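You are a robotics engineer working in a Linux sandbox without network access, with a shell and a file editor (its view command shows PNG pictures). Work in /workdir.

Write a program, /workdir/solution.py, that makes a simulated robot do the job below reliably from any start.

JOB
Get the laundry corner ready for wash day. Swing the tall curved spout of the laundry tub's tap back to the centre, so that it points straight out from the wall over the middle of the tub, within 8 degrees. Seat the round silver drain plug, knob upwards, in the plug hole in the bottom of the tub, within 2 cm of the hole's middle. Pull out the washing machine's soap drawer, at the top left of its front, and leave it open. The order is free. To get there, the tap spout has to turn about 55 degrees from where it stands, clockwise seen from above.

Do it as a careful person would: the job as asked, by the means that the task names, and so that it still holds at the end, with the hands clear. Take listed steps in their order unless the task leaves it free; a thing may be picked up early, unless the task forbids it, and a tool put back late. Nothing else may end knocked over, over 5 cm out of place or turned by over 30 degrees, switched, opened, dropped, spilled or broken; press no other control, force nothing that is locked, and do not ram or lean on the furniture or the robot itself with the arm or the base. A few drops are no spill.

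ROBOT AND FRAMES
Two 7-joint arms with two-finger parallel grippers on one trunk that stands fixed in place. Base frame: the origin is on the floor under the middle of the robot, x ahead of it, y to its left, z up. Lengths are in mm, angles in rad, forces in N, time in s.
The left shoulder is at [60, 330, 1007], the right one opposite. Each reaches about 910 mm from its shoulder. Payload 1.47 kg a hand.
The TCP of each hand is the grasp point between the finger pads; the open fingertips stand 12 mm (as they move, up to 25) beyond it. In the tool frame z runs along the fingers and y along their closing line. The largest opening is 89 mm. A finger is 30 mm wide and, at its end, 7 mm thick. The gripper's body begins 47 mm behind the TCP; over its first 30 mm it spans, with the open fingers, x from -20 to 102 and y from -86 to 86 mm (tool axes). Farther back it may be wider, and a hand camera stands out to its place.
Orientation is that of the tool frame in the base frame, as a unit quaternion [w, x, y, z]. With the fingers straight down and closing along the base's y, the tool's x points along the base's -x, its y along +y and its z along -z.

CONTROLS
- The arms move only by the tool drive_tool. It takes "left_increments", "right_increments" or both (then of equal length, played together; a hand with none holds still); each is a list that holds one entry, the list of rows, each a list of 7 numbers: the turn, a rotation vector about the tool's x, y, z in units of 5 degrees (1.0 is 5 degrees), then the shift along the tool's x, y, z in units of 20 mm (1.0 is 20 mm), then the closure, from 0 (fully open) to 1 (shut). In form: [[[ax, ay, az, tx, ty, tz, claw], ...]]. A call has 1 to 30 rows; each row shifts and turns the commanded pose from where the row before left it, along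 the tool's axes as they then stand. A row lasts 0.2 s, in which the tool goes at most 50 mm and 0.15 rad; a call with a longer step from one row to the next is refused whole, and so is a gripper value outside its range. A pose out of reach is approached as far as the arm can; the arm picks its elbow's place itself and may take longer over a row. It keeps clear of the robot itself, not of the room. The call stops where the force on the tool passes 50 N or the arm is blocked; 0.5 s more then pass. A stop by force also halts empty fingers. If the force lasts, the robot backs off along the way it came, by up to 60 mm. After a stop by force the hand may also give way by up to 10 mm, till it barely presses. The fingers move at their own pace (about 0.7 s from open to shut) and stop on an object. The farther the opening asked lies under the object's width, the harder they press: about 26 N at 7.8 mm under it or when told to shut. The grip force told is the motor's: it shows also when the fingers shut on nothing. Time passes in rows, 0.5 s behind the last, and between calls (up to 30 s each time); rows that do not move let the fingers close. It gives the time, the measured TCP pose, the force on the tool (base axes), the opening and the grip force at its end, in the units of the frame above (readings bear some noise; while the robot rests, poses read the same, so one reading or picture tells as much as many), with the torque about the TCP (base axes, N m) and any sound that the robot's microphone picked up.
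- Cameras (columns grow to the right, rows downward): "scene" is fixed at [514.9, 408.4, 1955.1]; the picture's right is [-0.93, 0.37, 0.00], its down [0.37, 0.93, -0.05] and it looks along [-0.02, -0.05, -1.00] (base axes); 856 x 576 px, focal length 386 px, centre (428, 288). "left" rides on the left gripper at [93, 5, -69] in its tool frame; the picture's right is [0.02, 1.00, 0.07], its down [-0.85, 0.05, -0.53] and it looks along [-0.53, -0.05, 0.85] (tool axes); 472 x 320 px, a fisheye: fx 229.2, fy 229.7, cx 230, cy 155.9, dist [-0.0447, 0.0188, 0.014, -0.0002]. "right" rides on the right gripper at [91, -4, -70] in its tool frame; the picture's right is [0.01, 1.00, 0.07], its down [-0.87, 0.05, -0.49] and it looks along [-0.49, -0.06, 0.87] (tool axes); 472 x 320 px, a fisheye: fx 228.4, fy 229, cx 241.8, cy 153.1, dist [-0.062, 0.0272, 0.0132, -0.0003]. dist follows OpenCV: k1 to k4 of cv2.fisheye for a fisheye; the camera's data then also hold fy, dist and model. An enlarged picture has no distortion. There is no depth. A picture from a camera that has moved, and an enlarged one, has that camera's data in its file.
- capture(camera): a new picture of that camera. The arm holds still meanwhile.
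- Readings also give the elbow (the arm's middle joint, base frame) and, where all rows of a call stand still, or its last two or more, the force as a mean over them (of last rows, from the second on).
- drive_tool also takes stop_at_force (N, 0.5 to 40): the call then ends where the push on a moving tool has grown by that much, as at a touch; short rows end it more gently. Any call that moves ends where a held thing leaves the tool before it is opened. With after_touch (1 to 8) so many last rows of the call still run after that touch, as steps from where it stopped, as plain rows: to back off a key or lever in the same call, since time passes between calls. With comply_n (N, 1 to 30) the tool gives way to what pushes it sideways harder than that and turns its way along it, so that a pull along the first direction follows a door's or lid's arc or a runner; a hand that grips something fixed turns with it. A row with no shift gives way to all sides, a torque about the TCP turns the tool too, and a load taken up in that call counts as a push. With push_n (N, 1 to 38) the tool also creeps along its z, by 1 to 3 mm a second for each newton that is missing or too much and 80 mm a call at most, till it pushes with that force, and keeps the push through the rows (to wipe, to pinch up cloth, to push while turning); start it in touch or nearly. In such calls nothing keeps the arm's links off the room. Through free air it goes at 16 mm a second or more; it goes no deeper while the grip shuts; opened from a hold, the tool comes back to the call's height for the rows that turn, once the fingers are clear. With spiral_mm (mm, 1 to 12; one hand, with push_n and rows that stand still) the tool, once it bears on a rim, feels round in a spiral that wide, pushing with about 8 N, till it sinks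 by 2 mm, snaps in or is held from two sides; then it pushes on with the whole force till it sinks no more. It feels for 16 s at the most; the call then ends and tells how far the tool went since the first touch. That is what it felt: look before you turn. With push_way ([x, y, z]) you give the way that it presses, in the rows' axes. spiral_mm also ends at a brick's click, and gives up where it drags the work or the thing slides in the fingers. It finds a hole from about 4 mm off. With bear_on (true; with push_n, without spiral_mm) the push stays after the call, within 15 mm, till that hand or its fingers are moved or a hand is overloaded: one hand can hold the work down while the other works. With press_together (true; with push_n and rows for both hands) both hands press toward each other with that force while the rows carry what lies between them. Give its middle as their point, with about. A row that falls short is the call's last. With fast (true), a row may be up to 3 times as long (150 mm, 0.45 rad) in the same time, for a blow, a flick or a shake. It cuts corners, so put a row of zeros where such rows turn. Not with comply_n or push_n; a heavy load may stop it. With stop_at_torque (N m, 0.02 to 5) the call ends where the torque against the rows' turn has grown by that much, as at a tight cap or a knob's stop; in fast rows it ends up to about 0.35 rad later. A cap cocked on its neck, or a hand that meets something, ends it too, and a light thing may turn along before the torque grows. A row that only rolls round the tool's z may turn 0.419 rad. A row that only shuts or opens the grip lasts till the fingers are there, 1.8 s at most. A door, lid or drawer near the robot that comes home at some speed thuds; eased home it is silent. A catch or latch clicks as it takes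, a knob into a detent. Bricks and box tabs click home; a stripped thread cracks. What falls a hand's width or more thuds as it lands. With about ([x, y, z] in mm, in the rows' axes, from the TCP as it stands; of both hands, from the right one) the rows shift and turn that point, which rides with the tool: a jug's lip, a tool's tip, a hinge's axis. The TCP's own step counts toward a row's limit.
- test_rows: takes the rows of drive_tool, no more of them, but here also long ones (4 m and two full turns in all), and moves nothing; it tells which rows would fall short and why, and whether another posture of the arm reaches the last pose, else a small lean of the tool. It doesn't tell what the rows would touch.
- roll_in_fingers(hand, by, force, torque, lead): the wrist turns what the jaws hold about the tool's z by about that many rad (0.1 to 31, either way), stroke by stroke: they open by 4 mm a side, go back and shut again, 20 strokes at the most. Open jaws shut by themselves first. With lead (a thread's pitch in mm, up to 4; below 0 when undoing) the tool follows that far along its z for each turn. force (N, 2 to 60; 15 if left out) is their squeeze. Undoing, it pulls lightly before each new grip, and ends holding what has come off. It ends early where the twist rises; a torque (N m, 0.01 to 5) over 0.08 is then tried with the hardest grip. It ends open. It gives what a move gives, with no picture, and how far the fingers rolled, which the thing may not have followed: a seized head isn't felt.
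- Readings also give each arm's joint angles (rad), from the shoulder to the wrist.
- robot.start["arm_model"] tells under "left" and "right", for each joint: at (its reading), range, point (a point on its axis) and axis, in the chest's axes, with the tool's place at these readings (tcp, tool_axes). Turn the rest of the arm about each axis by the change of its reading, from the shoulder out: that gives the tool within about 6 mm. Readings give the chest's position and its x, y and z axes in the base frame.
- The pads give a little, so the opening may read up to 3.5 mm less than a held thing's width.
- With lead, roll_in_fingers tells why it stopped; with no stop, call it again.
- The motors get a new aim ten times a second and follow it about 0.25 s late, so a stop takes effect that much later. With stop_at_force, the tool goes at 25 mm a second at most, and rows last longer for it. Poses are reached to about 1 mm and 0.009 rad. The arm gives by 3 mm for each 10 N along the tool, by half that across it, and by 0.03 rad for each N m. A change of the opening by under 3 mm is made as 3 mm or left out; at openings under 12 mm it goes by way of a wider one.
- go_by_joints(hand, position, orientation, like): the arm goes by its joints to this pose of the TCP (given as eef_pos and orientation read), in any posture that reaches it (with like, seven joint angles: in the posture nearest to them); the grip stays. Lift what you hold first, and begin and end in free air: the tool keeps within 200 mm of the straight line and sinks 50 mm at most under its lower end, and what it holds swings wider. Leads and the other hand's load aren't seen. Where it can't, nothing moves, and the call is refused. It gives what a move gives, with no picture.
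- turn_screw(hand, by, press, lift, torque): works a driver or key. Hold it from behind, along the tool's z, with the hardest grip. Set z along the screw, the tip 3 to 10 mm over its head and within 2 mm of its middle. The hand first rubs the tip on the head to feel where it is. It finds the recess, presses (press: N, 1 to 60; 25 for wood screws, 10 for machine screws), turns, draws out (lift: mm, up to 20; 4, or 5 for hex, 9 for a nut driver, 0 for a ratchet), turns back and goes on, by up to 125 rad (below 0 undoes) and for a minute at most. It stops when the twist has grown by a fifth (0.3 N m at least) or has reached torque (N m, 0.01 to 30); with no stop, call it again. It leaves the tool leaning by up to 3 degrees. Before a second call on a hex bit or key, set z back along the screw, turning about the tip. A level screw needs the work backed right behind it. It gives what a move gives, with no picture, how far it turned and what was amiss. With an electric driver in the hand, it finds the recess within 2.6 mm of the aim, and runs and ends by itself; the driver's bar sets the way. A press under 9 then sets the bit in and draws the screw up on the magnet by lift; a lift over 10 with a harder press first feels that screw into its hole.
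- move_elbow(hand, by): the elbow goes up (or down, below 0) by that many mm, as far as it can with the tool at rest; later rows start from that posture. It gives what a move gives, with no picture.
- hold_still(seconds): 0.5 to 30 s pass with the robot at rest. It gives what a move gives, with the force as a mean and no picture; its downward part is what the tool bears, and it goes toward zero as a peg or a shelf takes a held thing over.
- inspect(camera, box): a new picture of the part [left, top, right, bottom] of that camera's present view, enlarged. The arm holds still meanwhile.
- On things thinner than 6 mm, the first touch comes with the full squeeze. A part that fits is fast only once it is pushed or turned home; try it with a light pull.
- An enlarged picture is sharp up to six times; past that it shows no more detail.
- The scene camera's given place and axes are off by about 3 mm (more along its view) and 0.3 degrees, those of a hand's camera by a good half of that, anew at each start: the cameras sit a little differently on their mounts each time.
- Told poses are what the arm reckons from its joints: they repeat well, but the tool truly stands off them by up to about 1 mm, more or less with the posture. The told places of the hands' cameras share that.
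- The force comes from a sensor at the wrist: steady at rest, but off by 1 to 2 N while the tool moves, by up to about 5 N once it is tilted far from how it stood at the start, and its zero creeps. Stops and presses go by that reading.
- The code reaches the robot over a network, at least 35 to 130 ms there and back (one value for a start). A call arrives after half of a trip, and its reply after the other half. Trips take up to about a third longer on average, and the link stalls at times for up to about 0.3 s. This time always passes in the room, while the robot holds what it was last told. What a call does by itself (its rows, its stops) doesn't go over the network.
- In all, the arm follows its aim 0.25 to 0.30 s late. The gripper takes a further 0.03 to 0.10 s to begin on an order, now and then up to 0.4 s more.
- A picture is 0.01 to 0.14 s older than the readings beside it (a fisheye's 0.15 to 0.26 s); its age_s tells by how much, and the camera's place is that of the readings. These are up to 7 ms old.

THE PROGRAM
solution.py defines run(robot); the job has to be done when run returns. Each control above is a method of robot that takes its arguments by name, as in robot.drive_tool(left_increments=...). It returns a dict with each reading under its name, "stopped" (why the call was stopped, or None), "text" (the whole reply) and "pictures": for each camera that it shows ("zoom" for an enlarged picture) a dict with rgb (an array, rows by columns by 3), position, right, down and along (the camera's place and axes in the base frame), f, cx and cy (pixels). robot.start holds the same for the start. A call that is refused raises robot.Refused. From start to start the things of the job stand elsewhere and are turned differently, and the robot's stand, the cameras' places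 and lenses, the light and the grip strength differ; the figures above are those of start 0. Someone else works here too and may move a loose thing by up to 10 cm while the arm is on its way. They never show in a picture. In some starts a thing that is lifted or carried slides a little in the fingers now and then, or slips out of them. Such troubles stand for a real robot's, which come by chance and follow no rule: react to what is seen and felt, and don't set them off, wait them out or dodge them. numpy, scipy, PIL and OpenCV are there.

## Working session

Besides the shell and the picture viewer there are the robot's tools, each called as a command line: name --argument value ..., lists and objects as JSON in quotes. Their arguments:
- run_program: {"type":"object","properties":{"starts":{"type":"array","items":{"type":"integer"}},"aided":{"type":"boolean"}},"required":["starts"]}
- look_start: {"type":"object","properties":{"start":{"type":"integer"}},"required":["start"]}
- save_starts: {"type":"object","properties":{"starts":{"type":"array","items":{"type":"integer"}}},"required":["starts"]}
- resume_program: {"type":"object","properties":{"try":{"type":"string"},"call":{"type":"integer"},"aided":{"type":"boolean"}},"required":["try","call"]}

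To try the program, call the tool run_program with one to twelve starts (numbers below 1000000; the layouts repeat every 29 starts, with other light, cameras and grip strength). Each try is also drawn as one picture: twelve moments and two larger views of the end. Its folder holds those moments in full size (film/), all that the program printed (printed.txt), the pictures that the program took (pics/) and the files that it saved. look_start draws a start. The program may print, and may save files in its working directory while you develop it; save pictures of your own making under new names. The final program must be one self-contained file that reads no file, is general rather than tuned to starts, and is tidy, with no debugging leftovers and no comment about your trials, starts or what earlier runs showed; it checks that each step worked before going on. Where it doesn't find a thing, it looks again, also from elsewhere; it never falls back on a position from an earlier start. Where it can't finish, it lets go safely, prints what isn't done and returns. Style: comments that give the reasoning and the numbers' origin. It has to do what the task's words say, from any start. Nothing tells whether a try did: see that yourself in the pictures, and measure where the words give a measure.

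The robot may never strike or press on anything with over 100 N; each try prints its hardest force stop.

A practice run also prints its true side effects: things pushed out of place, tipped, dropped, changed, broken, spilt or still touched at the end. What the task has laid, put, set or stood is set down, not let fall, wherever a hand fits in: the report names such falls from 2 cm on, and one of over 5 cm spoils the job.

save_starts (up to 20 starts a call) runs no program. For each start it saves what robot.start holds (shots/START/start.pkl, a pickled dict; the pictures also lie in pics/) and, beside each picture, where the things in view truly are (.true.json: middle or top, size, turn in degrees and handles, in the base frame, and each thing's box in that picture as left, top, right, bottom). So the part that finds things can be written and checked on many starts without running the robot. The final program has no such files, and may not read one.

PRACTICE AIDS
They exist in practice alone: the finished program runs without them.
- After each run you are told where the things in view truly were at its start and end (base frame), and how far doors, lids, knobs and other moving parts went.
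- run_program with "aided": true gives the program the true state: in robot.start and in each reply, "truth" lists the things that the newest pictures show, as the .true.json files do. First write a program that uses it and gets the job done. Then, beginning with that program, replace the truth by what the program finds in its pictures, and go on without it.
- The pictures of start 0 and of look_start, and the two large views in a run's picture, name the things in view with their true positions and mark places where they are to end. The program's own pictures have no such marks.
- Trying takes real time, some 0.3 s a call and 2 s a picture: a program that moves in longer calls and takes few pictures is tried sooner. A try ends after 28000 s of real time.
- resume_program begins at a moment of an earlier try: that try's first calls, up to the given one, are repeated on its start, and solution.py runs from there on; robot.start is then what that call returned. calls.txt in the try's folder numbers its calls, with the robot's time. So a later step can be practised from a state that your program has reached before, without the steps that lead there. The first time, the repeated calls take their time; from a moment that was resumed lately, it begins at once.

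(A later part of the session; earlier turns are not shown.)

```bash
cd /workdir && cat src/f_steps.py
```

```text
# ---------------------------------------------------------------- holding

def take_hold(body, hand, thickness, name):
    """Squeeze, and check by the width that it is this thing, give or take a slanting grip."""
    if not 0.5 * thickness < body.grip(hand, 0) < 1.6 * thickness:
        raise Trouble(f"the fingers missed the {name}")


def haul(body, hand, poses):
    """Move what is held along its guide at 50 mm a second, and make up for the arm's give."""
    body.move(hand, poses, 10)
    last = poses[-1] @ np.linalg.inv(poses[-2])
    stride = (poses[-1] - poses[-2])[:3, 3]
    lag = (poses[-1] - body.tool(hand))[:3, 3] @ unit(stride)
    if lag > 3:
        onward = finely([poses[-1], last @ poses[-1]], 1, 1)
        body.move(hand, [onward[min(int(lag), len(onward)) - 1]], 10)


def let_go(body, hand, retreat):
    """Open by half, which is enough to come free and touches nothing beside; then back off."""
    body.grip(hand, WIDE / 2 + 5)
    body.move(hand, retreat, 20)
    body.grip(hand, WIDE)


# ---------------------------------------------------------------- the plug

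HOVER = 75      # from this far back the camera sees the whole plug between the open fingers
TIP_GAP = 4     # between the fingertips and the disc, while they hold the knob


def knob_grasp(plug, heading, tilt):
    """The hand on the plug's knob, its fingers tilted from upright towards the heading."""
    out, sin, cos = turn(Z, heading) @ X, np.sin(np.radians(tilt)), np.cos(np.radians(tilt))
    z, x = sin * out - cos * Z, cos * out + sin * Z
    # The fingers' lowest corner stays 11 mm under the knob's middle, which leaves that gap.
    # The more they tilt, the nearer to that corner the knob has to lie.
    off_centre = min(7, tilt / 5)
    depth = (11 - (FINGER_HALF - off_centre) * sin) / cos
    return pose(plug + KNOB_Z * Z + off_centre * x - (FINGERTIP - depth) * z, z, x)


def carry_poses(plug, goal, heading, tilt, swing, lift):
    """Hover, grasp, lifted, across, over the goal and set down; the plug stays level throughout."""
    grasp = knob_grasp(plug, heading, tilt)
    lifted, over = plug + lift * Z, goal + 30 * Z
    # Into the tub the way leads down as soon as the hand is well inside the rim.
    share = 1 - 100 / plug[0] if plug[2] - goal[2] > 100 and plug[0] > TUB_HALF else 0.85
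    across = lifted + share * (goal - plug) * [1, 1, 0]
    stations = ((lifted, 0), (across, share * swing), (over, swing), (goal, swing))
    return [backed(grasp, HOVER), grasp] + [shifted(turned(grasp, plug, by), place - plug)
                                            for place, by in stations]


def carry_way(*arguments):
    poses = carry_poses(*arguments)
    poses.append(backed(poses[-1], HOVER))
    legs = zip(poses, poses[1:], (2, 2, 14, 7, 1, 2))
    return poses[:1] + [step for a, b, count in legs for step in between(a, b, count)]


def plan_carry(body, hand, plug, goal, tilts):
    """The styles of carrying that this hand can manage with the least tilt, and their options."""
    facing, facing_goal = (bearing(place - body.shoulder(hand)) for place in (plug, goal))
    best = None
    for tilt in tilts:
        grasps = [knob_grasp(plug, facing + side, tilt) for side in range(-120, 121, 20)]
        reachable = {i for i, _, _ in body.options(hand, [[backed(g, HOVER), g] for g in grasps])}
        styles = [(facing - 120 + 20 * i, tilt, facing_goal - facing + extra, lift)
                  for i in reachable for extra in (0, -40, 40, -80, 80) for lift in (45, 115)]
        if not styles:
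            continue
        # The high way, over the other things, is dearer: a plug that slips should not fall far.
        costs = [abs(swing) / 15 + lift / 3 for _, _, swing, lift in styles]
        options = body.options(hand, [carry_way(plug, goal, *s) for s in styles], costs, 4)
        if options and (best is None or options[0][2] - tilt > best[0]):
            best = options[0][2] - tilt, styles, options
        elif best:
            break
    return best


def choose_carry(body, plug):
    """Who carries the plug where: to the hole, or else to where the left hand can take it over."""
    plan = plan_carry(body, "left", plug, 0 * Z, (0, 7, 14, 22, 32, 45))
    if plan:
        return "left", 0 * Z, *plan[1:]
    edge = PLUG_R + 25
    spots = np.array([(x, y, TOP_Z) for x in range(TOP_LEFT + edge, TOP_RIGHT - edge, 40)
                      for y in range(TOP_FRONT + edge, TOP_BACK - edge, 40)], float)
    far = np.linalg.norm(spots - body.shoulder("left"), axis=1)
    usable = far < np.linalg.norm(plug - body.shoulder("left")) - 15
    if len(body.loose):
        usable &= ball_distance(spots, body.loose) > 2 * PLUG_R
    for spot in spots[usable][np.argsort(far[usable])][:4]:
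        for hand in sorted(HANDS, key=lambda h: np.linalg.norm(plug - body.shoulder(h))):
            plan = plan_carry(body, hand, plug, spot, (0, 14, 30, 45, 60, 70))
            if plan:
                return hand, spot, *plan[1:]
    raise Trouble("the plug lies out of reach")


def pick_up(body, hand, plug, style):
    """From the hover: take the knob and tell where the plug stood, or None if it has moved off."""
    hover = body.tool(hand)
    for opening in (62, 45):    # wide for the second look; then so that the tips are over the disc
        seen = plug_close_up(body, hand, plug)
        if seen is None or np.linalg.norm(seen - plug) > 20:
            let_go(body, hand, [hover])
            return None
        plug, grasp = seen, knob_grasp(seen, *style[:2])
        body.closure[hand] = 1 - opening / WIDE
        body.move(hand, [shifted(grasp, 22 * Z)], 20)       # the tips are still above the knob
    # The camera is least sure of distance, so the height is taken from a touch on the disc.
    if body.touch(hand, shifted(grasp, -16 * Z)):
        DBG("felt", (body.tool(hand) - grasp)[:3, 3])
        body.move(hand, [shifted(grasp, ((body.tool(hand) - grasp)[2, 3] + TIP_GAP) * Z)])
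    take_hold(body, hand, KNOB_WIDTH, "plug's knob")
    return plug


def set_down(body, hand, down):
    """Lower the plug by feel, so that it stands before the fingers open."""
    body.move(hand, [shifted(down, 15 * Z)])
    body.touch(hand, shifted(down, -15 * Z))
    DBG("set", (body.tool(hand) - down)[:3, 3])
    let_go(body, hand, [backed(down, HOVER)])


def carry(body, hand, plug, goal, style):
    _, grasp, lifted, across, over, down = carry_poses(plug, goal, *style)
    stopped = body.follow(hand, [lifted], 15) or body.follow(hand, [across, over], 45)
    if body.width(hand) < KNOB_WIDTH / 3:
        raise Trouble("the plug slipped out of the fingers")
    if stopped:
        # Still holding it: put it on the surface below, or else back where it came from.
        here = body.tool(hand)
        if here[0, 3] < TUB_HALF - 100:
            set_down(body, hand, shifted(here, (down - here)[2, 3] * Z))
        else:
            body.move(hand, [lifted])
            set_down(body, hand, grasp)
        raise Trouble(f"the hand with the plug was stopped ({stopped})")
    set_down(body, hand, down)


def seat_plug(body):
    plug = find_plug(body)
    for _ in range(6):
        # Within 10 mm, half of what is allowed, the disc lies wholly inside the drain's ring.
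        if np.linalg.norm(plug[:2]) < 10:
            return
        hand, goal, styles, options = choose_carry(body, plug)
        style = styles[body.begin(hand, options)]
        DBG("carry", hand, goal, np.round(style), options[0][2])
        plug = pick_up(body, hand, plug, style)
        if plug is not None:
            carry(body, hand, plug, goal, style)
            plug = plug_close_up(body, hand, goal)
        if plug is None:
            plug = find_plug(body)
    raise Trouble("the plug doesn't come to lie in its hole")


# ---------------------------------------------------------------- the spout

def spout_way(start, end, skew, pitch, camera):
    """Approach, grasp, swing and retreat; the hand holds the upright piece over the mouth."""
    out = turn(Z, start) @ -Y
    tube = PIVOT + SPOUT_REACH * out + (SPOUT_BEND_Z - FINGER_HALF - 2) * Z
    z = np.cos(np.radians(pitch)) * turn(Z, skew) @ -out - np.sin(np.radians(pitch)) * Z
    grasp = pose(tube - 8 * z, z, camera * Z)
    arc = [turned(grasp, PIVOT, angle - start) for angle in np.linspace(start, end, 9)]
    return [backed(grasp, 60), backed(grasp, 30), *arc, backed(arc[-1], 30), backed(arc[-1], 60)]


def plan_swing(body):
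    """Go to the spout, for the whole swing or else for as much of it as one grip allows."""
    styles = list(itertools.product(range(-80, 41, 10), (-15, 0, 15, 30), (1, -1)))
    costs = [abs(skew) / 10 + abs(pitch) / 2 - 3 * camera for skew, pitch, camera in styles]
    for hand in HANDS:
        for end in body.spout * np.array([0, 0.35, 0.6, 0.8]):
            ways = [spout_way(body.spout, end, *style) for style in styles]
            angle, body.spout = body.spout, 180     # it moves with the hand, so it isn't in its way
            options = body.options(hand, ways, costs)
            body.spout = angle
            if options:
                DBG("spout style", hand, end, styles[options[0][0]], options[0][2])
                return hand, ways[body.begin(hand, options)], end
    raise Trouble("no hand can get at the spout")


def centre_spout(body):
    for _ in range(6):
        if abs(find_spout(body)) < 3.5:     # leaves over half of the 8 degrees for the camera's error
            return
        hand, way, end = plan_swing(body)
        body.touch(hand, way[2])
        take_hold(body, hand, 2 * TUBE_R, "spout")
        haul(body, hand, way[3:-2])
        body.spout = end
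        let_go(body, hand, way[-2:])
    raise Trouble("the spout doesn't stay in the centre")


# ---------------------------------------------------------------- the drawer

PULLED_OUT = 190    # nearly the 200 mm of the drawer's runners, without tugging at their stop
FINGER_GAP = 62     # from this opening on a finger fits between the panel and the machine's top


def ledge_way(start, end, skew, pitch, camera):
    """Approach, grasp, pull and retreat; the hand pinches the ledge from above and below."""
    level = turn(Z, skew) @ Y
    z = turn(Z, skew) @ turn(X, -pitch) @ Y
    # The fingers' nearest corner keeps 3 mm off the panel; a slanting hand takes the near end.
    gap = 3 + FINGER_HALF * abs(level[0]) - 20 * z[2] * level[1]
    tip = np.array([np.mean(LEDGE_X) - 35 * level[0], PANEL_Y - start - gap, np.mean(LEDGE_Z)])
    grasp = pose(tip - FINGERTIP * z + 12 * z[2] * Z, z, camera * np.cross(Z, z))
    pulled = shifted(grasp, (start - end) * Y)
    return [backed(grasp, 50), grasp, *between(grasp, pulled, 6), backed(pulled, 40)]


def panel_way(start, end, tilt, lean, camera):
    """The same for a hand that takes the panel's top edge from above, once that stands out."""
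    z = turn(X, lean) @ turn(Y, tilt) @ -Z
    # 40 mm left of the middle lies the tray's widest compartment, which takes the inner finger.
    tip = np.array([np.mean(PANEL_X) - 40, PANEL_Y - start + PANEL_THICK / 2, PANEL_Z[1] - 16])
    grasp = pose(tip - FINGERTIP * z, z, camera * X)
    pulled = shifted(grasp, (start - end) * Y)
    return [shifted(grasp, 60 * Z), grasp, *between(grasp, pulled, 6), shifted(pulled, 60 * Z)]


def fully_open(body):
    """How far to pull: all the way, unless the panel would come within 3 mm of the robot's trunk."""
    edge = line((PANEL_X[0], PANEL_Y, PANEL_Z[0]), (PANEL_X[1], PANEL_Y, PANEL_Z[0]))[:, :3]
    for opening in range(PULLED_OUT):
        if box_distance(body.frame.to_base(edge - opening * Y), TRUNK_BOXES).min() < 3:
            return opening
    return PULLED_OUT


def plan_pull(body, goal):
    """Go to the drawer. Where the trunk leaves no room for the whole pull by the handle, the
    handle is pulled until the panel can be taken from above."""
    by_ledge = ledge_way, np.ptp(LEDGE_Z), range(-75, 76, 15)
    plans = [(*by_ledge, [0], goal)]
    if body.drawer > FINGER_GAP:
        plans.insert(0, (panel_way, PANEL_THICK, (0, -20, 20), [0], goal))
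    else:
        plans += [(*by_ledge, pitches, FINGER_GAP + more)
                  for pitches in ([0], [12, 24]) for more in (25, 10)]
    for way_of, thickness, skews, pitches, end in plans:
        styles = list(itertools.product(skews, pitches, (1, -1)))
        ways = [way_of(body.drawer, end, *style) for style in styles]
        costs = [abs(skew) / 3 + pitch for skew, pitch, _ in styles]
        for hand in ("right", "left"):
            options = body.options(hand, ways, costs, 40)
            if options:
                DBG("drawer style", hand, way_of.__name__[:5], end, styles[options[0][0]], options[0][2])
                return hand, ways[body.begin(hand, options)], thickness, end
    raise Trouble("no hand can get at the drawer")


def open_drawer(body):
    goal = fully_open(body)
    for _ in range(5):
        if find_drawer(body) > goal - 12:
            return
        hand, way, thickness, end = plan_pull(body, goal)
        body.grip(hand, thickness + 28)
        body.touch(hand, way[1])
        take_hold(body, hand, thickness, "drawer")
        body.drawer = end
        haul(body, hand, way[2:-1])
        let_go(body, hand, way[-1:])
    raise Trouble("the drawer doesn't stay out")


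# ---------------------------------------------------------------- the job

def come_free(body):
    """Open any hand that is at work, where it stands, and draw it back."""
    for hand in HANDS:
        if body.closure[hand] > 0:
            here = body.tool(hand)
            body.follow(hand, [here])       # takes the strain out of the arm
            body.grip(hand, WIDE / 2)
            body.follow(hand, [backed(here, 50)], 10, stop_at_force=15)
            body.grip(hand, WIDE)


def attempt(body, step, tries):
    """Do a step, beginning it anew after trouble; gives the last trouble, or None once it's done."""
    for _ in range(tries):
        try:
            return step(body)
        except (Trouble, body.robot.Refused) as trouble:
            reason = str(trouble)
            print(f"{step.__name__}: {reason}")
            come_free(body)
    return reason


def clear_hands(body):
    for hand in HANDS:
        body.park(hand)


def run(robot):
    body = Body(robot)
    if attempt(body, survey, 2):
        print("Not done: the spout, the plug and the drawer.")
        return
    # The plug goes in while the spout is still out of the arm's way. Each step begins with a
    # look and does nothing if all is well, so the repeats at the end are the final check.
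    steps = (seat_plug, centre_spout, open_drawer, seat_plug, centre_spout, clear_hands)
    troubles = {step.__name__: attempt(body, step, 4) for step in steps}
    undone = [f"{name} ({reason})" for name, reason in troubles.items() if reason]
    print("Not done: " + "; ".join(undone) if undone else "Done.")
```

```bash
cd /workdir && cat dev/fake.py dev/build.sh dev/hook.py dev/ed.py dev/lg.sh
```

```text
"""Kinematic stand-in: checks planning on all stands."""
import sys,time,glob; sys.path.insert(0,'/workdir/dev')
from common import *
exec(''.join(open(f).read() for f in sorted(glob.glob('/workdir/src/[a-f]_*.py'))))
np.set_printoptions(precision=0,suppress=True,linewidth=250)
OUT=[]
def DBG(*a):
    if a[0] in('carry','spout style','drawer style'): OUT.append(' '.join(('%.0f'%x if isinstance(x,(float,np.floating)) else str(x)) for x in a[1:]))
class Fake:
    class Refused(Exception): pass
    def __init__(s,n,jig=None):
        s.start,s.T=load(n); s.st=dict(s.start); s.arms={h:Arm(s.start,h) for h in HANDS}
        h,R=room(s.T); s.F=Frame(*h,bearing(R[:,0])); s.plug=s.F.from_base(np.array(s.T['plug']['centre'])); s.plug[2]=300
        s.spout=55.; s.drawer=s.T['washing machine soap drawer']['now']; s.held=None; s.nj=0; s.dq=0
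    def set(s,h,q):
        t=s.arms[h].tools(q[None])[0]; s.st[h+'_joint angles']=q; s.st[h+'_eef_pos']=t[:3,3]; s.st[h+'_orientation']=np.roll(Rotation.from_matrix(t[:3,:3]).as_quat(),1); return dict(s.st)
    def go_by_joints(s,hand,position,orientation,like):
        s.nj+=1; s.dq+=abs(np.array(like)-s.st[hand+'_joint angles']).max(); return s.set(hand,np.array(like))
    def drive_tool(s,left_increments=None,right_increments=None,**kw):
        h='left' if left_increments else 'right'; a=s.arms[h]; q=np.array([s.st[h+'_joint angles']]); t=a.tools(q)[0]; stop=None
        for r in (left_increments or right_increments)[0]:
            assert np.linalg.norm(r[3:6])*20<=50 and np.radians(np.linalg.norm(r[:3])*5)<=.15
            d=np.eye(4); d[:3,:3]=Rotation.from_rotvec(np.array(r[:3])*5,degrees=True).as_matrix(); d[:3,3]=np.array(r[3:6])*20; t=t@d
            q,ok=a.reach(q,t[None],8); T=np.linalg.inv(s.F.matrix)@a.tools(q)[0]
            if r[6]>.8 and s.held is None:
                tube=PIVOT+190*turn(Z,s.spout)@-Y+545*Z; hd=np.array([520,-286-s.drawer,230.])
                for k,p,lim in(('plug',s.plug,50),('spout',tube,25),('drawer',hd,90)):
                    if np.linalg.norm(T[:3,3]-p)<lim: s.held=(k,np.linalg.inv(T)@np.r_[p,1],h); break
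            if s.held and s.held[2]==h:
                k,p,_=s.held; p=(T@p)[:3]
                if r[6]<.8: s.held=None
                elif k=='plug':
                    s.plug=p; fl=300 if p[0]>400 else 0
                    if p[2]<fl and 'stop_at_force' in kw: stop='touch'; break
                elif k=='spout': s.spout=bearing(p-PIVOT)+90
                else: s.drawer=-286-p[1]
            s.st[h+'_width']=18 if s.held else 89*(1-r[6])
        return {**s.set(h,q[0]),'stopped':stop}
    def inspect(s,camera,box): return {'pictures':{'zoom':s.start['pictures'][camera]}}
    def capture(s,camera): return {'pictures':{camera:s.start['pictures'][camera]}}
exec(open('/workdir/dev/fake_stubs.py').read())
if __name__=='__main__':
    seen=set(); part=int(sys.argv[1]); L=[]
    for n in range(120):
        d,T=load(n); k=tuple(np.round(np.array(T['laundry tub plug hole']['top'][:2])/10))+(n%29,)
        if k not in seen: seen.add(k); L.append(n)
    for n in ([int(x) for x in sys.argv[2:]] or L[part::2]):
        FK=Fake(n); OUT.clear(); t=time.time()
        try: run(FK)
        except Trouble as e: OUT.append('TROUBLE '+str(e))
        ok=np.linalg.norm(FK.plug)<5 and abs(FK.spout)<3 and FK.drawer>170
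        print(n,'%.0f'%FK.F.numbers[3],'ok' if ok else 'FAIL','%.0fs'%(time.time()-t),FK.nj,'%.0f'%FK.dq,'|'.join(OUT).replace('  ',' ').replace('.',''),flush=True)
#!/bin/bash
cd /workdir; cat src/[a-f]_*.py > solution.py
if [ "$1" != final ]; then cat dev/hook.py $1 >> solution.py; else sed -i '/^ *DBG(.*)$/d' solution.py; fi
python3 -m py_compile solution.py


# ======== development hook
import time as _time, pickle as _pickle
np.set_printoptions(precision=1, suppress=True, linewidth=200)
TRUTH = {}
_LOG = []
def DBG(*a):
    _LOG.append(' '.join(('%.2f' % x if isinstance(x, (float, np.floating)) else str(x)) for x in a))
class _Spy:
    def __init__(s, r):
        s._r = r; s.start = r.start; s.Refused = r.Refused; s._t(r.start); s.n = 0; s.q = {h: r.start[h + '_joint angles'] for h in HANDS}
    def _t(s, r):
        for t in r.get('truth') or []: TRUTH[t['name']] = t
    def __getattr__(s, k):
        def f(**kw):
            s.n += 1
            try: r = getattr(s._r, k)(**kw)
            except s.Refused as e:
                DBG('  #%d' % s.n, k, 'REFUSED', e); raise
            s._t(r)
            h = kw.get('hand') or ('left' if 'left_increments' in kw else 'right')
            if k in ('drive_tool', 'go_by_joints'):
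                extra = [l for l in r['text'].split('\n') if not l.startswith(('left', 'right', 'chest', 'time'))]
                DBG('  #%d' % s.n, k[:5], h[0], 't', r['time'], 'p', np.array(r[h + '_eef_pos']), 'F', np.array(r[h + '_wrist_force']), 'w', r[h + '_width'], 'q', np.array(r[h + '_joint angles']), 'dq %.2f' % abs(np.array(r[h + '_joint angles']) - kw['like']).max() if 'like' in kw else '', *(['!!'] + extra if extra else []))
                if 'like' in kw and abs(np.array(r[h + '_joint angles']) - kw['like']).max() > 0.15:
                    DBG('LIKE', h, s.q[h], np.round(kw['like'], 3).tolist(), r[h + '_joint angles'])
                s.q[h] = r[h + '_joint angles']
            else:
                DBG('  #%d' % s.n, k, kw, [(t['name'][-6:], t.get('now', t.get('centre')), t.get('tilt')) for t in r.get('truth') or [] if t['name'] in ('plug', 'tap spout', 'washing machine soap drawer')])
            return r
        return f
_run = run
def run(robot):
    try: _run(_Spy(robot))
    finally:
        open('log.txt', 'w').write('\n'.join(_LOG) + '\n')
def sub(p,a,b):
    p='/workdir/src/'+p; s=open(p).read(); assert s.count(a)==1,(p,a,s.count(a)); open(p,'w').write(s.replace(a,b))
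def span(p,a,b,new):
    p='/workdir/src/'+p; s=open(p).read(); i=s.index(a); j=s.index(b,i) if b else len(s); open(p,'w').write(s[:i]+new+s[j:])
A,B,C,D,E,F='a_head.py b_see.py c_arm.py d_body.py e_find.py f_steps.py'.split()
#!/bin/bash
# compact log: lg.sh RUN [from to]
sed -E "s/ q \[[^]]*\]//; s/\{'camera': '([a-z]+)', 'box': [^}]*\}/\1/; s/ +/ /g; s/\[ /[/g" /workdir/runs/$1/log.txt | sed -n "${2:-1},${3:-999}p" | cut -c1-${W:-170}
```

```bash
cd /workdir && cat dev/fake_stubs.py; ls dev runs; dev/lg.sh 014 | tail -40; ls runs/014 runs/015
```

```text
def find_corner(p): return FK.F,1
_View=View
class View(_View):
    def search(s,*a): return [(0,0*Z)]
    def fit(s,f,n): return n
    def support(s,*a): return 1
def best_of(view,o,values,least,play=0): return FK.drawer if o is drawer_outline else FK.spout
def plug_in(view,low,high,floor): return FK.plug.copy() if (FK.plug[:2]>low).all() and (FK.plug[:2]<high).all() else None
_print=print
def print(*a,**k): _print(*a,**k) if k else (OUT.append(a[0]) if a[0]!='Done.' else 0)
dev:
F_009_start0.npy
F_009_start2.npy
F_011_start1.npy
F_011_start12.npy
F_011_start16.npy
F_011_start17.npy
F_011_start3.npy
F_011_start4.npy
F_011_start5.npy
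F_011_start6.npy
F_011_start7.npy
F_011_start77.npy
F_011_start8.npy
F_011_start9.npy
build.sh
camfix.npy
common.py
ed.py
exp1.py
exp2.py
exp3.py
exp4.py
f0.txt
f1.txt
fake.py
fake_stubs.py
hook.py
kin0.py
lg.sh
lib.py
lib0.py
m.png
m0.png
m1.png
m2.png
meas.py
mont.py
ortho.py
ortho2.py
ov.py
t2.py
t3.py
t4.py
t5.py
t6.py
t7.py
t_corner.py
t_dr.py
t_ik.py
t_see.py
t_spout.py
tri.py

runs:
007_start0
008_start0
009_start0
009_start2
010_start2
011_start1
011_start12
011_start16
011_start17
011_start3
011_start4
011_start5
011_start6
011_start7
011_start77
011_start8
011_start9
012_start0
012_start2
012_start7
013_start1
013_start12
013_start3
013_start5
014_start12
015_start1sed: can't read /workdir/runs/014/log.txt: No such file or directory
ls: cannot access 'runs/014': No such file or directory
ls: cannot access 'runs/015': No such file or directory
```

```bash
cd /workdir && dev/lg.sh 013_start12 | tail -42; ls runs/013_start12 runs/014_start12; cat dev/exp3.py dev/exp4.py
```

```text
 #76 go_by r t 163.90 p [409.7 169.3 842.8] F [2.4 0.7 -0.1] w 88.90 dq 0.03
 #77 go_by r t 165.70 p [383.4 297.1 761.7] F [2.2 2.6 0.1] w 88.90 dq 0.01
 #78 drive r t 167.30 p [383.4 297.1 761.8] F [2.1 2.5 0.3] w 51.90 
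 #79 drive r t 171.90 p [365.1 344. 761.5] F [2.3 2.5 0.4] w 51.90 
 #80 drive r t 173.40 p [365.5 344.1 763.2] F [2.6 3.5 2.1] w 24.20 
 #81 drive r t 176.40 p [309.8 275.4 763. ] F [2.8 3.3 3.5] w 24.20 
 #82 drive r t 178.60 p [309.3 274.7 761.1] F [2.3 2.6 0.2] w 49.50 
 #83 drive r t 179.50 p [323.6 237.4 760.8] F [2.2 2.7 0.4] w 49.50 
 #84 drive r t 181.10 p [323.8 237.6 760.9] F [1.9 2.6 0.3] w 88.90 
 #85 go_by r t 183.80 p [448.4 57.4 569.5] F [0.9 1.4 1.4] w 88.90 dq 0.03
 #86 go_by r t 185.30 p [474.8 101. 769.5] F [-0.5 1. 1.3] w 88.90 dq 0.01
 #87 go_by r t 187.30 p [298.7 239.3 909.3] F [0.3 1.8 1.6] w 88.90 dq 0.06
 #88 inspect right [(' spout', 0.1, None), ('plug', [111.0, 938.0, 571.0], 0), ('drawer', 88.2, None)]
best 86 0.35 0.27
 #89 go_by r t 189.50 p [294.5 234. 942.8] F [0.4 1.3 1.4] w 88.90 dq 0.00
 #90 inspect right [(' spout', 0.1, None), ('plug', [111.0, 938.0, 571.0], 0), ('drawer', 88.2, None)]
best 87 0.47 0.33
drawer style right panel 190 (20, 0, 1) 11.20
 #91 go_by r t 191.80 p [412. 432. 1047.4] F [0.6 3.2 1.8] w 88.90 dq 0.03
 #92 go_by r t 193.80 p [269.4 356.5 892.7] F [0.6 0.2 0. ] w 88.90 dq 0.06
 #93 drive r t 195.30 p [269.4 356.5 892.4] F [1.1 0.3 0.4] w 48.80 
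 #94 drive r t 200.70 p [269.7 356. 833.3] F [1. 0.2 0.4] w 48.80 
 #95 drive r t 202.30 p [269.9 356. 833.2] F [1.1 0.7 0.5] w 23.00 
 #96 drive r t 205.20 p [213.1 285.6 832.8] F [14. 32.2 -5.4] w 22.60 
 #97 drive r t 206.20 p [207. 278.6 833.1] F [15.3 37.1 -7.3] w 23.00 
 #98 drive r t 208.40 p [206.2 277.6 833.1] F [1. 0.3 0.4] w 49.50 
 #99 drive r t 209.80 p [205.6 275.8 892.6] F [0.9 0. 0.1] w 49.50 
 #100 drive r t 211.40 p [205.5 276. 893.1] F [0.7 0.1 0.1] w 88.90 
 #101 go_by r t 216.50 p [260.9 249.1 975.7] F [0.2 1.4 1.3] w 88.90 dq 0.13
 #102 go_by r t 218.10 p [227. 218.2 955.3] F [-0.1 1.8 1.1] w 88.90 dq 0.19
LIKE right [1.3, 0.183, -0.066, 1.965, 0.033, 0.531, -1.367] [1.466, 0.067, -0.189, 2.229, -0.357, 0.3, -2.108] [1.274, 0.066, 0.002, 2.229, -0.401, 0.304, -2.073]
 #103 inspect right [(' spout', 0.1, None), ('plug', [111.0, 938.0, 571.0], 0), ('drawer', 189.9, None)]
best 190 0.55 0.33
 #104 go_by r t 220.40 p [377.8 -158.1 1260.6] F [-1.5 1.2 -0.1] w 88.90 dq 0.03
 #105 go_by r t 222.80 p [171.2 -630.1 1156.9] F [0. 0. 0.] w 88.90 dq 0.48
LIKE right [1.169, -0.702, -0.192, 1.997, -0.681, 1.456, -2.321] [1.132, -1.473, -0.418, 1.756, -0.993, 2.638, -2.547] [0.649, -1.196, -0.667, 1.838, -0.817, 2.229, -2.90
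 #106 inspect scene [(' spout', 0.1, None), ('plug', [111.0, 938.0, 571.0], 0), ('drawer', 189.9, None)]
 #107 inspect scene [(' spout', 0.1, None), ('plug', [111.0, 938.0, 571.0], 0), ('drawer', 189.9, None)]
 plug? [-2.6 -1.3 0. ] 0.82 0.45 True 0.13
 plug? [218.3 -214.6 0. ] 0.36 0.05 True 0
 #108 inspect scene [(' spout', 0.1, None), ('plug', [111.0, 938.0, 571.0], 0), ('drawer', 189.9, None)]
best 0.00 0.64 0.44
runs/013_start12:
calls.txt
film
film.png
log.txt
pics
printed.txt
solution.py

runs/014_start12:
calls.txt
film
film.png
log.txt
printed.txt
solution.py
def _run(robot):
    import pickle
    b = Body.__new__(Body); b.robot=robot; b.readings=dict(robot.start); b.frame=Frame(112,935,558,-39); b.parked=set(); b.closure={'right':1.0}
    b.commanded={'right': b.frame.matrix@b.tool('right')}
    t0=b.tool('right')
    for k in range(1,21):
        b.follow('right',[shifted(t0,-5*k*Y)],5)
        print(round(88.2+(t0-b.tool('right'))[1,3],1), np.array(b.readings['right_wrist_force'])@b.frame.axes, b.readings['chest position'])
def _run(robot):
    np.set_printoptions(precision=2)
    b = Body(robot); b.frame=Frame(546,600,557,-50); b.spout=55; b.park('right'); a=b.arms['left']
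    def go(q,tag=''):
        q=np.array(q)
        try: b._swing('left',q)
        except robot.Refused as e: print('refused',e)
        print(tag,q,b.joints('left'),'%.2f'%abs(q-b.joints('left')).max(),b.readings['left_elbow'], a.links(q[None])[1][0,3].round())
    go([0.826, 0.469, -0.894, 1.292, -0.14, 1.501, 1.798])
    L=np.array([0.653, 1.376, -1.541, 1.106, -0.15, 1.014, 1.499]); go(L); go(L); go(L)
    T=a.tools(L[None]); q=b.joints('left'); d=unit(L-np.array([0.583, 1.119, -1.133, 1.08, -0.67, 1.121, 1.716]))
    for sg in [-1]*4+[1]*12:
        n=a.reach((q+sg*0.2*d)[None],T,20)[0][0]; d=unit(n-q)*sg; q=n; go(q,sg)
    print(b.readings['text'][:60])
```

View /workdir/runs/013_start12/film.png

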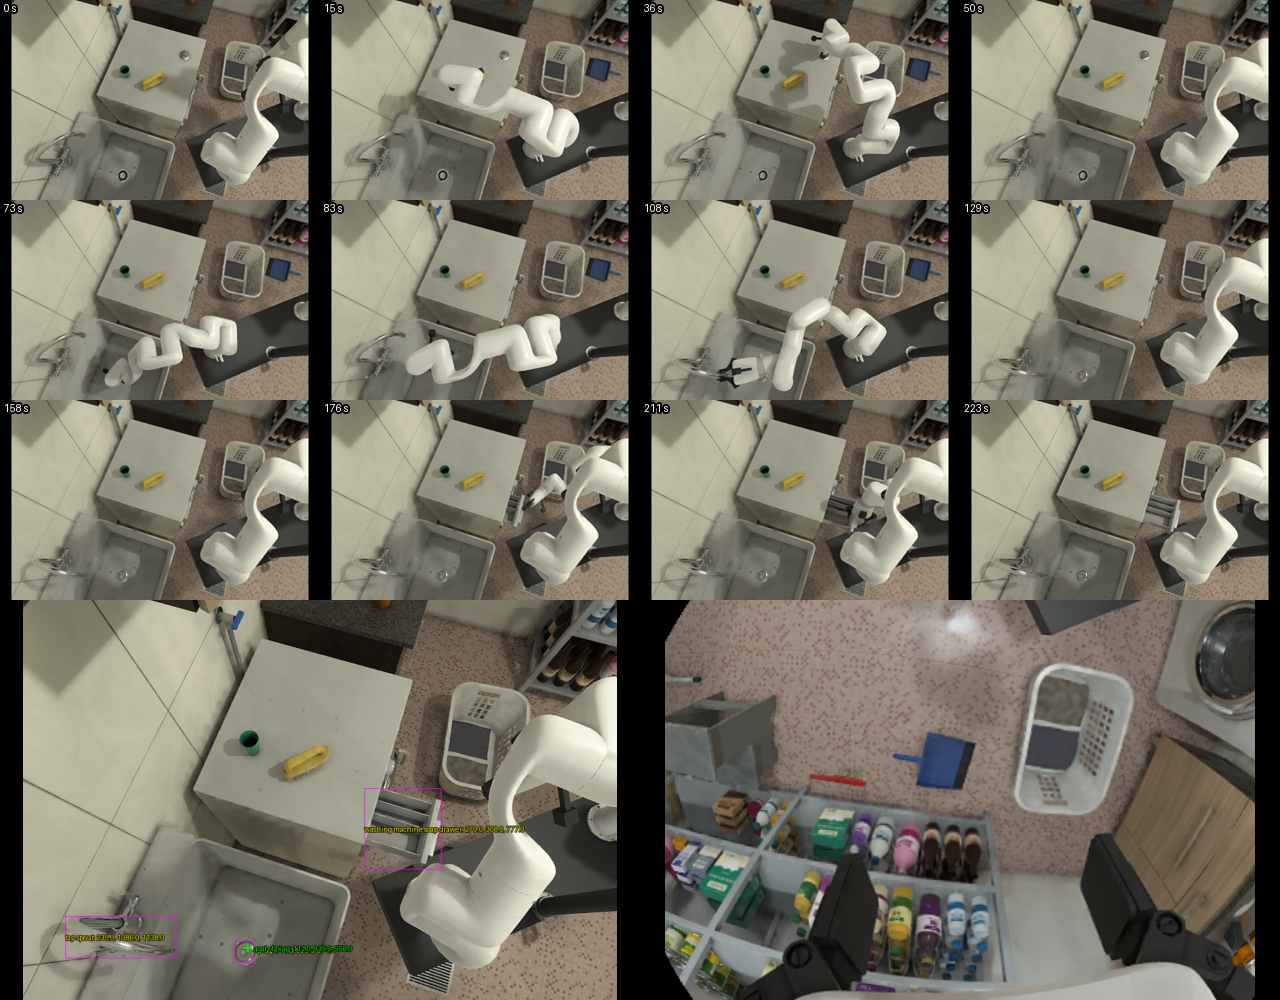

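```bash
cd /workdir && cat dev/f0.txt dev/f1.txt | cut -c1-210
```

```text
0 -46 ok 4s 20 23 left [0 0 0] [48 7 1 45] 30|left 0 (0, 0, 1) 33|right ledge 190 (15, 0, -1) 41
2 -89 ok 7s 24 25 right [ 466 -213 300] [213  0 12 45] 14|left [0 0 0] [22 7 3 45] 24|left 0 (-60, 15, 1) 20|right ledge 87 (-75, 0, -1) -4|right panel 190 (0, 0, -1) 23
4 -49 ok 7s 22 24 right [ 466 -213 300] [ 65 30 -14 45] 29|left [0 0 0] [112  0 16 45] 31|left 0 (0, 0, 1) 39|right ledge 190 (30, 0, 1) 14
6 -50 ok 4s 21 22 left [0 0 0] [33 32 91 45] 22|left 0 (-10, 0, 1) 34|right ledge 190 (15, 0, -1) 23
8 -41 ok 3s 19 21 left [0 0 0] [66 14 -3 45] 24|left 0 (0, 15, 1) 36|right ledge 190 (0, 0, -1) 26
10 -38 ok 4s 23 20 left [0 0 0] [94 14 18 45] 23|left 0 (0, 15, 1) 39|right ledge 190 (15, 0, -1) 21
12 -39 ok 7s 35 48 left [0 0 0] [74 0 10 45] 29|left 0 (30, 0, 1) 37|right ledge 87 (60, 0, 1) -6|right panel 190 (20, 0, 1) 14
14 -41 ok 5s 23 26 left [0 0 0] [ 72 22 -22 45] 27|left 0 (10, 0, 1) 41|right ledge 190 (15, 0, -1) 22
16 -92 ok 7s 25 24 right [ 466 -213 300] [213  0  8 45] 25|left [0 0 0] [20 14 1 45] 14|left 0 (-60, 15, 1) 12|right ledge 87 (-75, 0, -1) -4|right panel 190 (0, 0, -1) 21
18 -42 ok 4s 21 23 left [0 0 0] [ 28 22 -17 45] 27|left 0 (0, 15, 1) 39|right ledge 190 (15, 0, -1) 41
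20 -40 ok 5s 15 17 left [0 0 0] [109  0 -19 45] 32|left 0 (0, 15, 1) 39|right ledge 190 (15, 0, -1) 40
22 -49 ok 5s 21 21 left [0 0 0] [130  0 14 45] 23|left 0 (0, 0, 1) 41|right ledge 190 (15, 0, -1) 41
24 -44 ok 4s 18 22 left [0 0 0] [12 22 -2 45] 30|left 0 (10, 0, 1) 37|right ledge 190 (15, 0, -1) 23
26 -38 ok 4s 22 24 left [0 0 0] [ 21 32 104 45] 19|left 0 (0, 0, 1) 36|right ledge 190 (0, 0, -1) 43
28 -46 ok 5s 21 25 left [0 0 0] [21 14 -8 45] 27|left 0 (10, 0, 1) 40|right ledge 190 (30, 0, 1) 14
32 -49 ok 3s 22 27 left [0 0 0] [28 22 25 45] 22|left 0 (10, 0, 1) 41|right ledge 190 (30, 0, 1) 14
37 -86 ok 7s 25 35 right [ 466 -213 300] [77 14 3 45] 29|left [0 0 0] [18 14 3 45] 32|left 0 (-40, 0, 1) 29|right ledge 87 (60, 0, 1) -0|right panel 190 (0, 0, 1) 17
41 -84 ok 8s 25 30 right [ 466 -213 300] [171  0 -4 45] 32|left [0 0 0] [45 7 3 45] 14|left 0 (-60, 15, 1) 24|right ledge 190 (75, 0, 1) -16
51 -49 ok 5s 14 19 left [0 0 0] [108  0 -19 45] 31|left 0 (-10, 15, 1) 38|right ledge 190 (30, 0, 1) 35
73 -51 ok 4s 25 28 left [0 0 0] [27 32 10 45] 19|left 0 (-10, 0, 1) 34|right ledge 190 (15, 0, -1) 42
76 -87 ok 8s 26 30 right [ 466 -213 300] [178  0 -16 45] 33|left [0 0 0] [ 0 14 2 45] 31|left 0 (-40, 0, 1) 25|right ledge 87 (-75, 0, -1) -4|right panel 190 (0, 0, -1) 25
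104 -52 ok 4s 26 33 left [0 0 0] [29 45 21 45] -17|left 0 (10, 0, 1) 39|right ledge 190 (30, 0, 1) 13
1 -50 ok 3s 21 24 left [0 0 0] [22 45 17 45] -18|left 0 (-30, 15, 1) 34|right ledge 190 (15, 0, -1) 42
3 -4 ok 10s 27 26 left [0 0 0] [ 54  7 -10 45] 24|left 0 (10, 15, 1) 38|open_drawer: no hand can get at the drawer|left ledge 72 (0, 12, -1) 34|right ledge 190 (-15, 0, -1) 30
5 -89 ok 4s 20 23 left [0 0 0] [16 22 5 45] 31|left 0 (-40, 0, -1) 26|right ledge 87 (-75, 0, -1) -4|right panel 190 (0, 0, -1) 20
7 -46 ok 5s 19 24 left [0 0 0] [-84  0 14 45] 27|left 0 (0, 15, 1) 37|right ledge 190 (15, 0, -1) 23
9 -45 ok 5s 18 19 left [0 0 0] [136  0 12 45] 31|left 0 (10, 0, 1) 39|right ledge 190 (15, 0, -1) 23
11 -40 ok 5s 19 20 left [0 0 0] [136  0 11 45] 33|left 0 (-10, 15, 1) 37|right ledge 190 (0, 0, 1) 42
13 -45 ok 5s 20 19 left [0 0 0] [133  0 17 45] 29|left 0 (0, 15, 1) 39|right ledge 190 (15, 0, -1) 41
15 -51 ok 4s 22 28 left [0 0 0] [30 14 17 45] 27|left 0 (0, 0, 1) 38|right ledge 190 (15, 0, -1) 23
17 -52 ok 3s 24 27 left [0 0 0] [ 33 32 102 45] 14|left 0 (-10, 15, 1) 33|right ledge 190 (30, 0, 1) 33
19 -50 ok 4s 13 18 left [0 0 0] [150  0 16 45] 32|left 0 (0, 15, 1) 37|right ledge 190 (30, 0, 1) 35
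21 -48 ok 4s 22 24 left [0 0 0] [17 7 6 45] 29|left 0 (0, 0, 1) 35|right ledge 190 (15, 0, -1) 41
23 -51 ok 5s 20 25 left [0 0 0] [154  0 20 45] 31|left 0 (10, 0, 1) 41|right ledge 190 (30, 0, 1) 14
25 -45 ok 4s 17 22 left [0 0 0] [23 7 -7 45] 28|left 0 (10, 15, 1) 37|right ledge 190 (30, 0, 1) 35
27 -50 ok 4s 21 27 left [0 0 0] [29 22 15 45] 26|left 0 (0, 0, 1) 40|right ledge 190 (15, 0, -1) 21
31 -43 ok 5s 20 23 left [0 0 0] [ 40 22 -27 45] 29|left 0 (10, 0, 1) 40|right ledge 190 (15, 0, -1) 40
34 -44 ok 5s 18 17 left [0 0 0] [128  0 19 45] 31|left 0 (0, 15, 1) 38|right ledge 190 (15, 0, -1) 41
38 -45 ok 4s 18 26 left [0 0 0] [36 14 6 45] 28|left 0 (-30, 15, 1) 31|right ledge 190 (0, 0, -1) 25
47 -42 ok 5s 18 22 left [0 0 0] [47 7 -9 45] 28|left 0 (20, 15, 1) 36|right ledge 190 (30, 0, 1) 13
52 -51 ok 5s 28 29 left [0 0 0] [31 14 7 45] 27|left 0 (-10, 0, 1) 30|right ledge 190 (15, 0, -1) 41
74 -47 ok 4s 22 28 left [0 0 0] [-74  0 13 45] 29|left 0 (10, 0, 1) 40|right ledge 190 (30, 0, 1) 13
83 -45 ok 3s 20 24 left [0 0 0] [ 24 22 -15 45] 27|left 0 (0, 15, 1) 35|right ledge 190 (15, 0, -1) 40
112 -45 ok 4s 23 25 left [0 0 0] [ 20 22 -16 45] 21|left 0 (-10, 15, 1) 35|right ledge 190 (15, 0, -1) 41
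```

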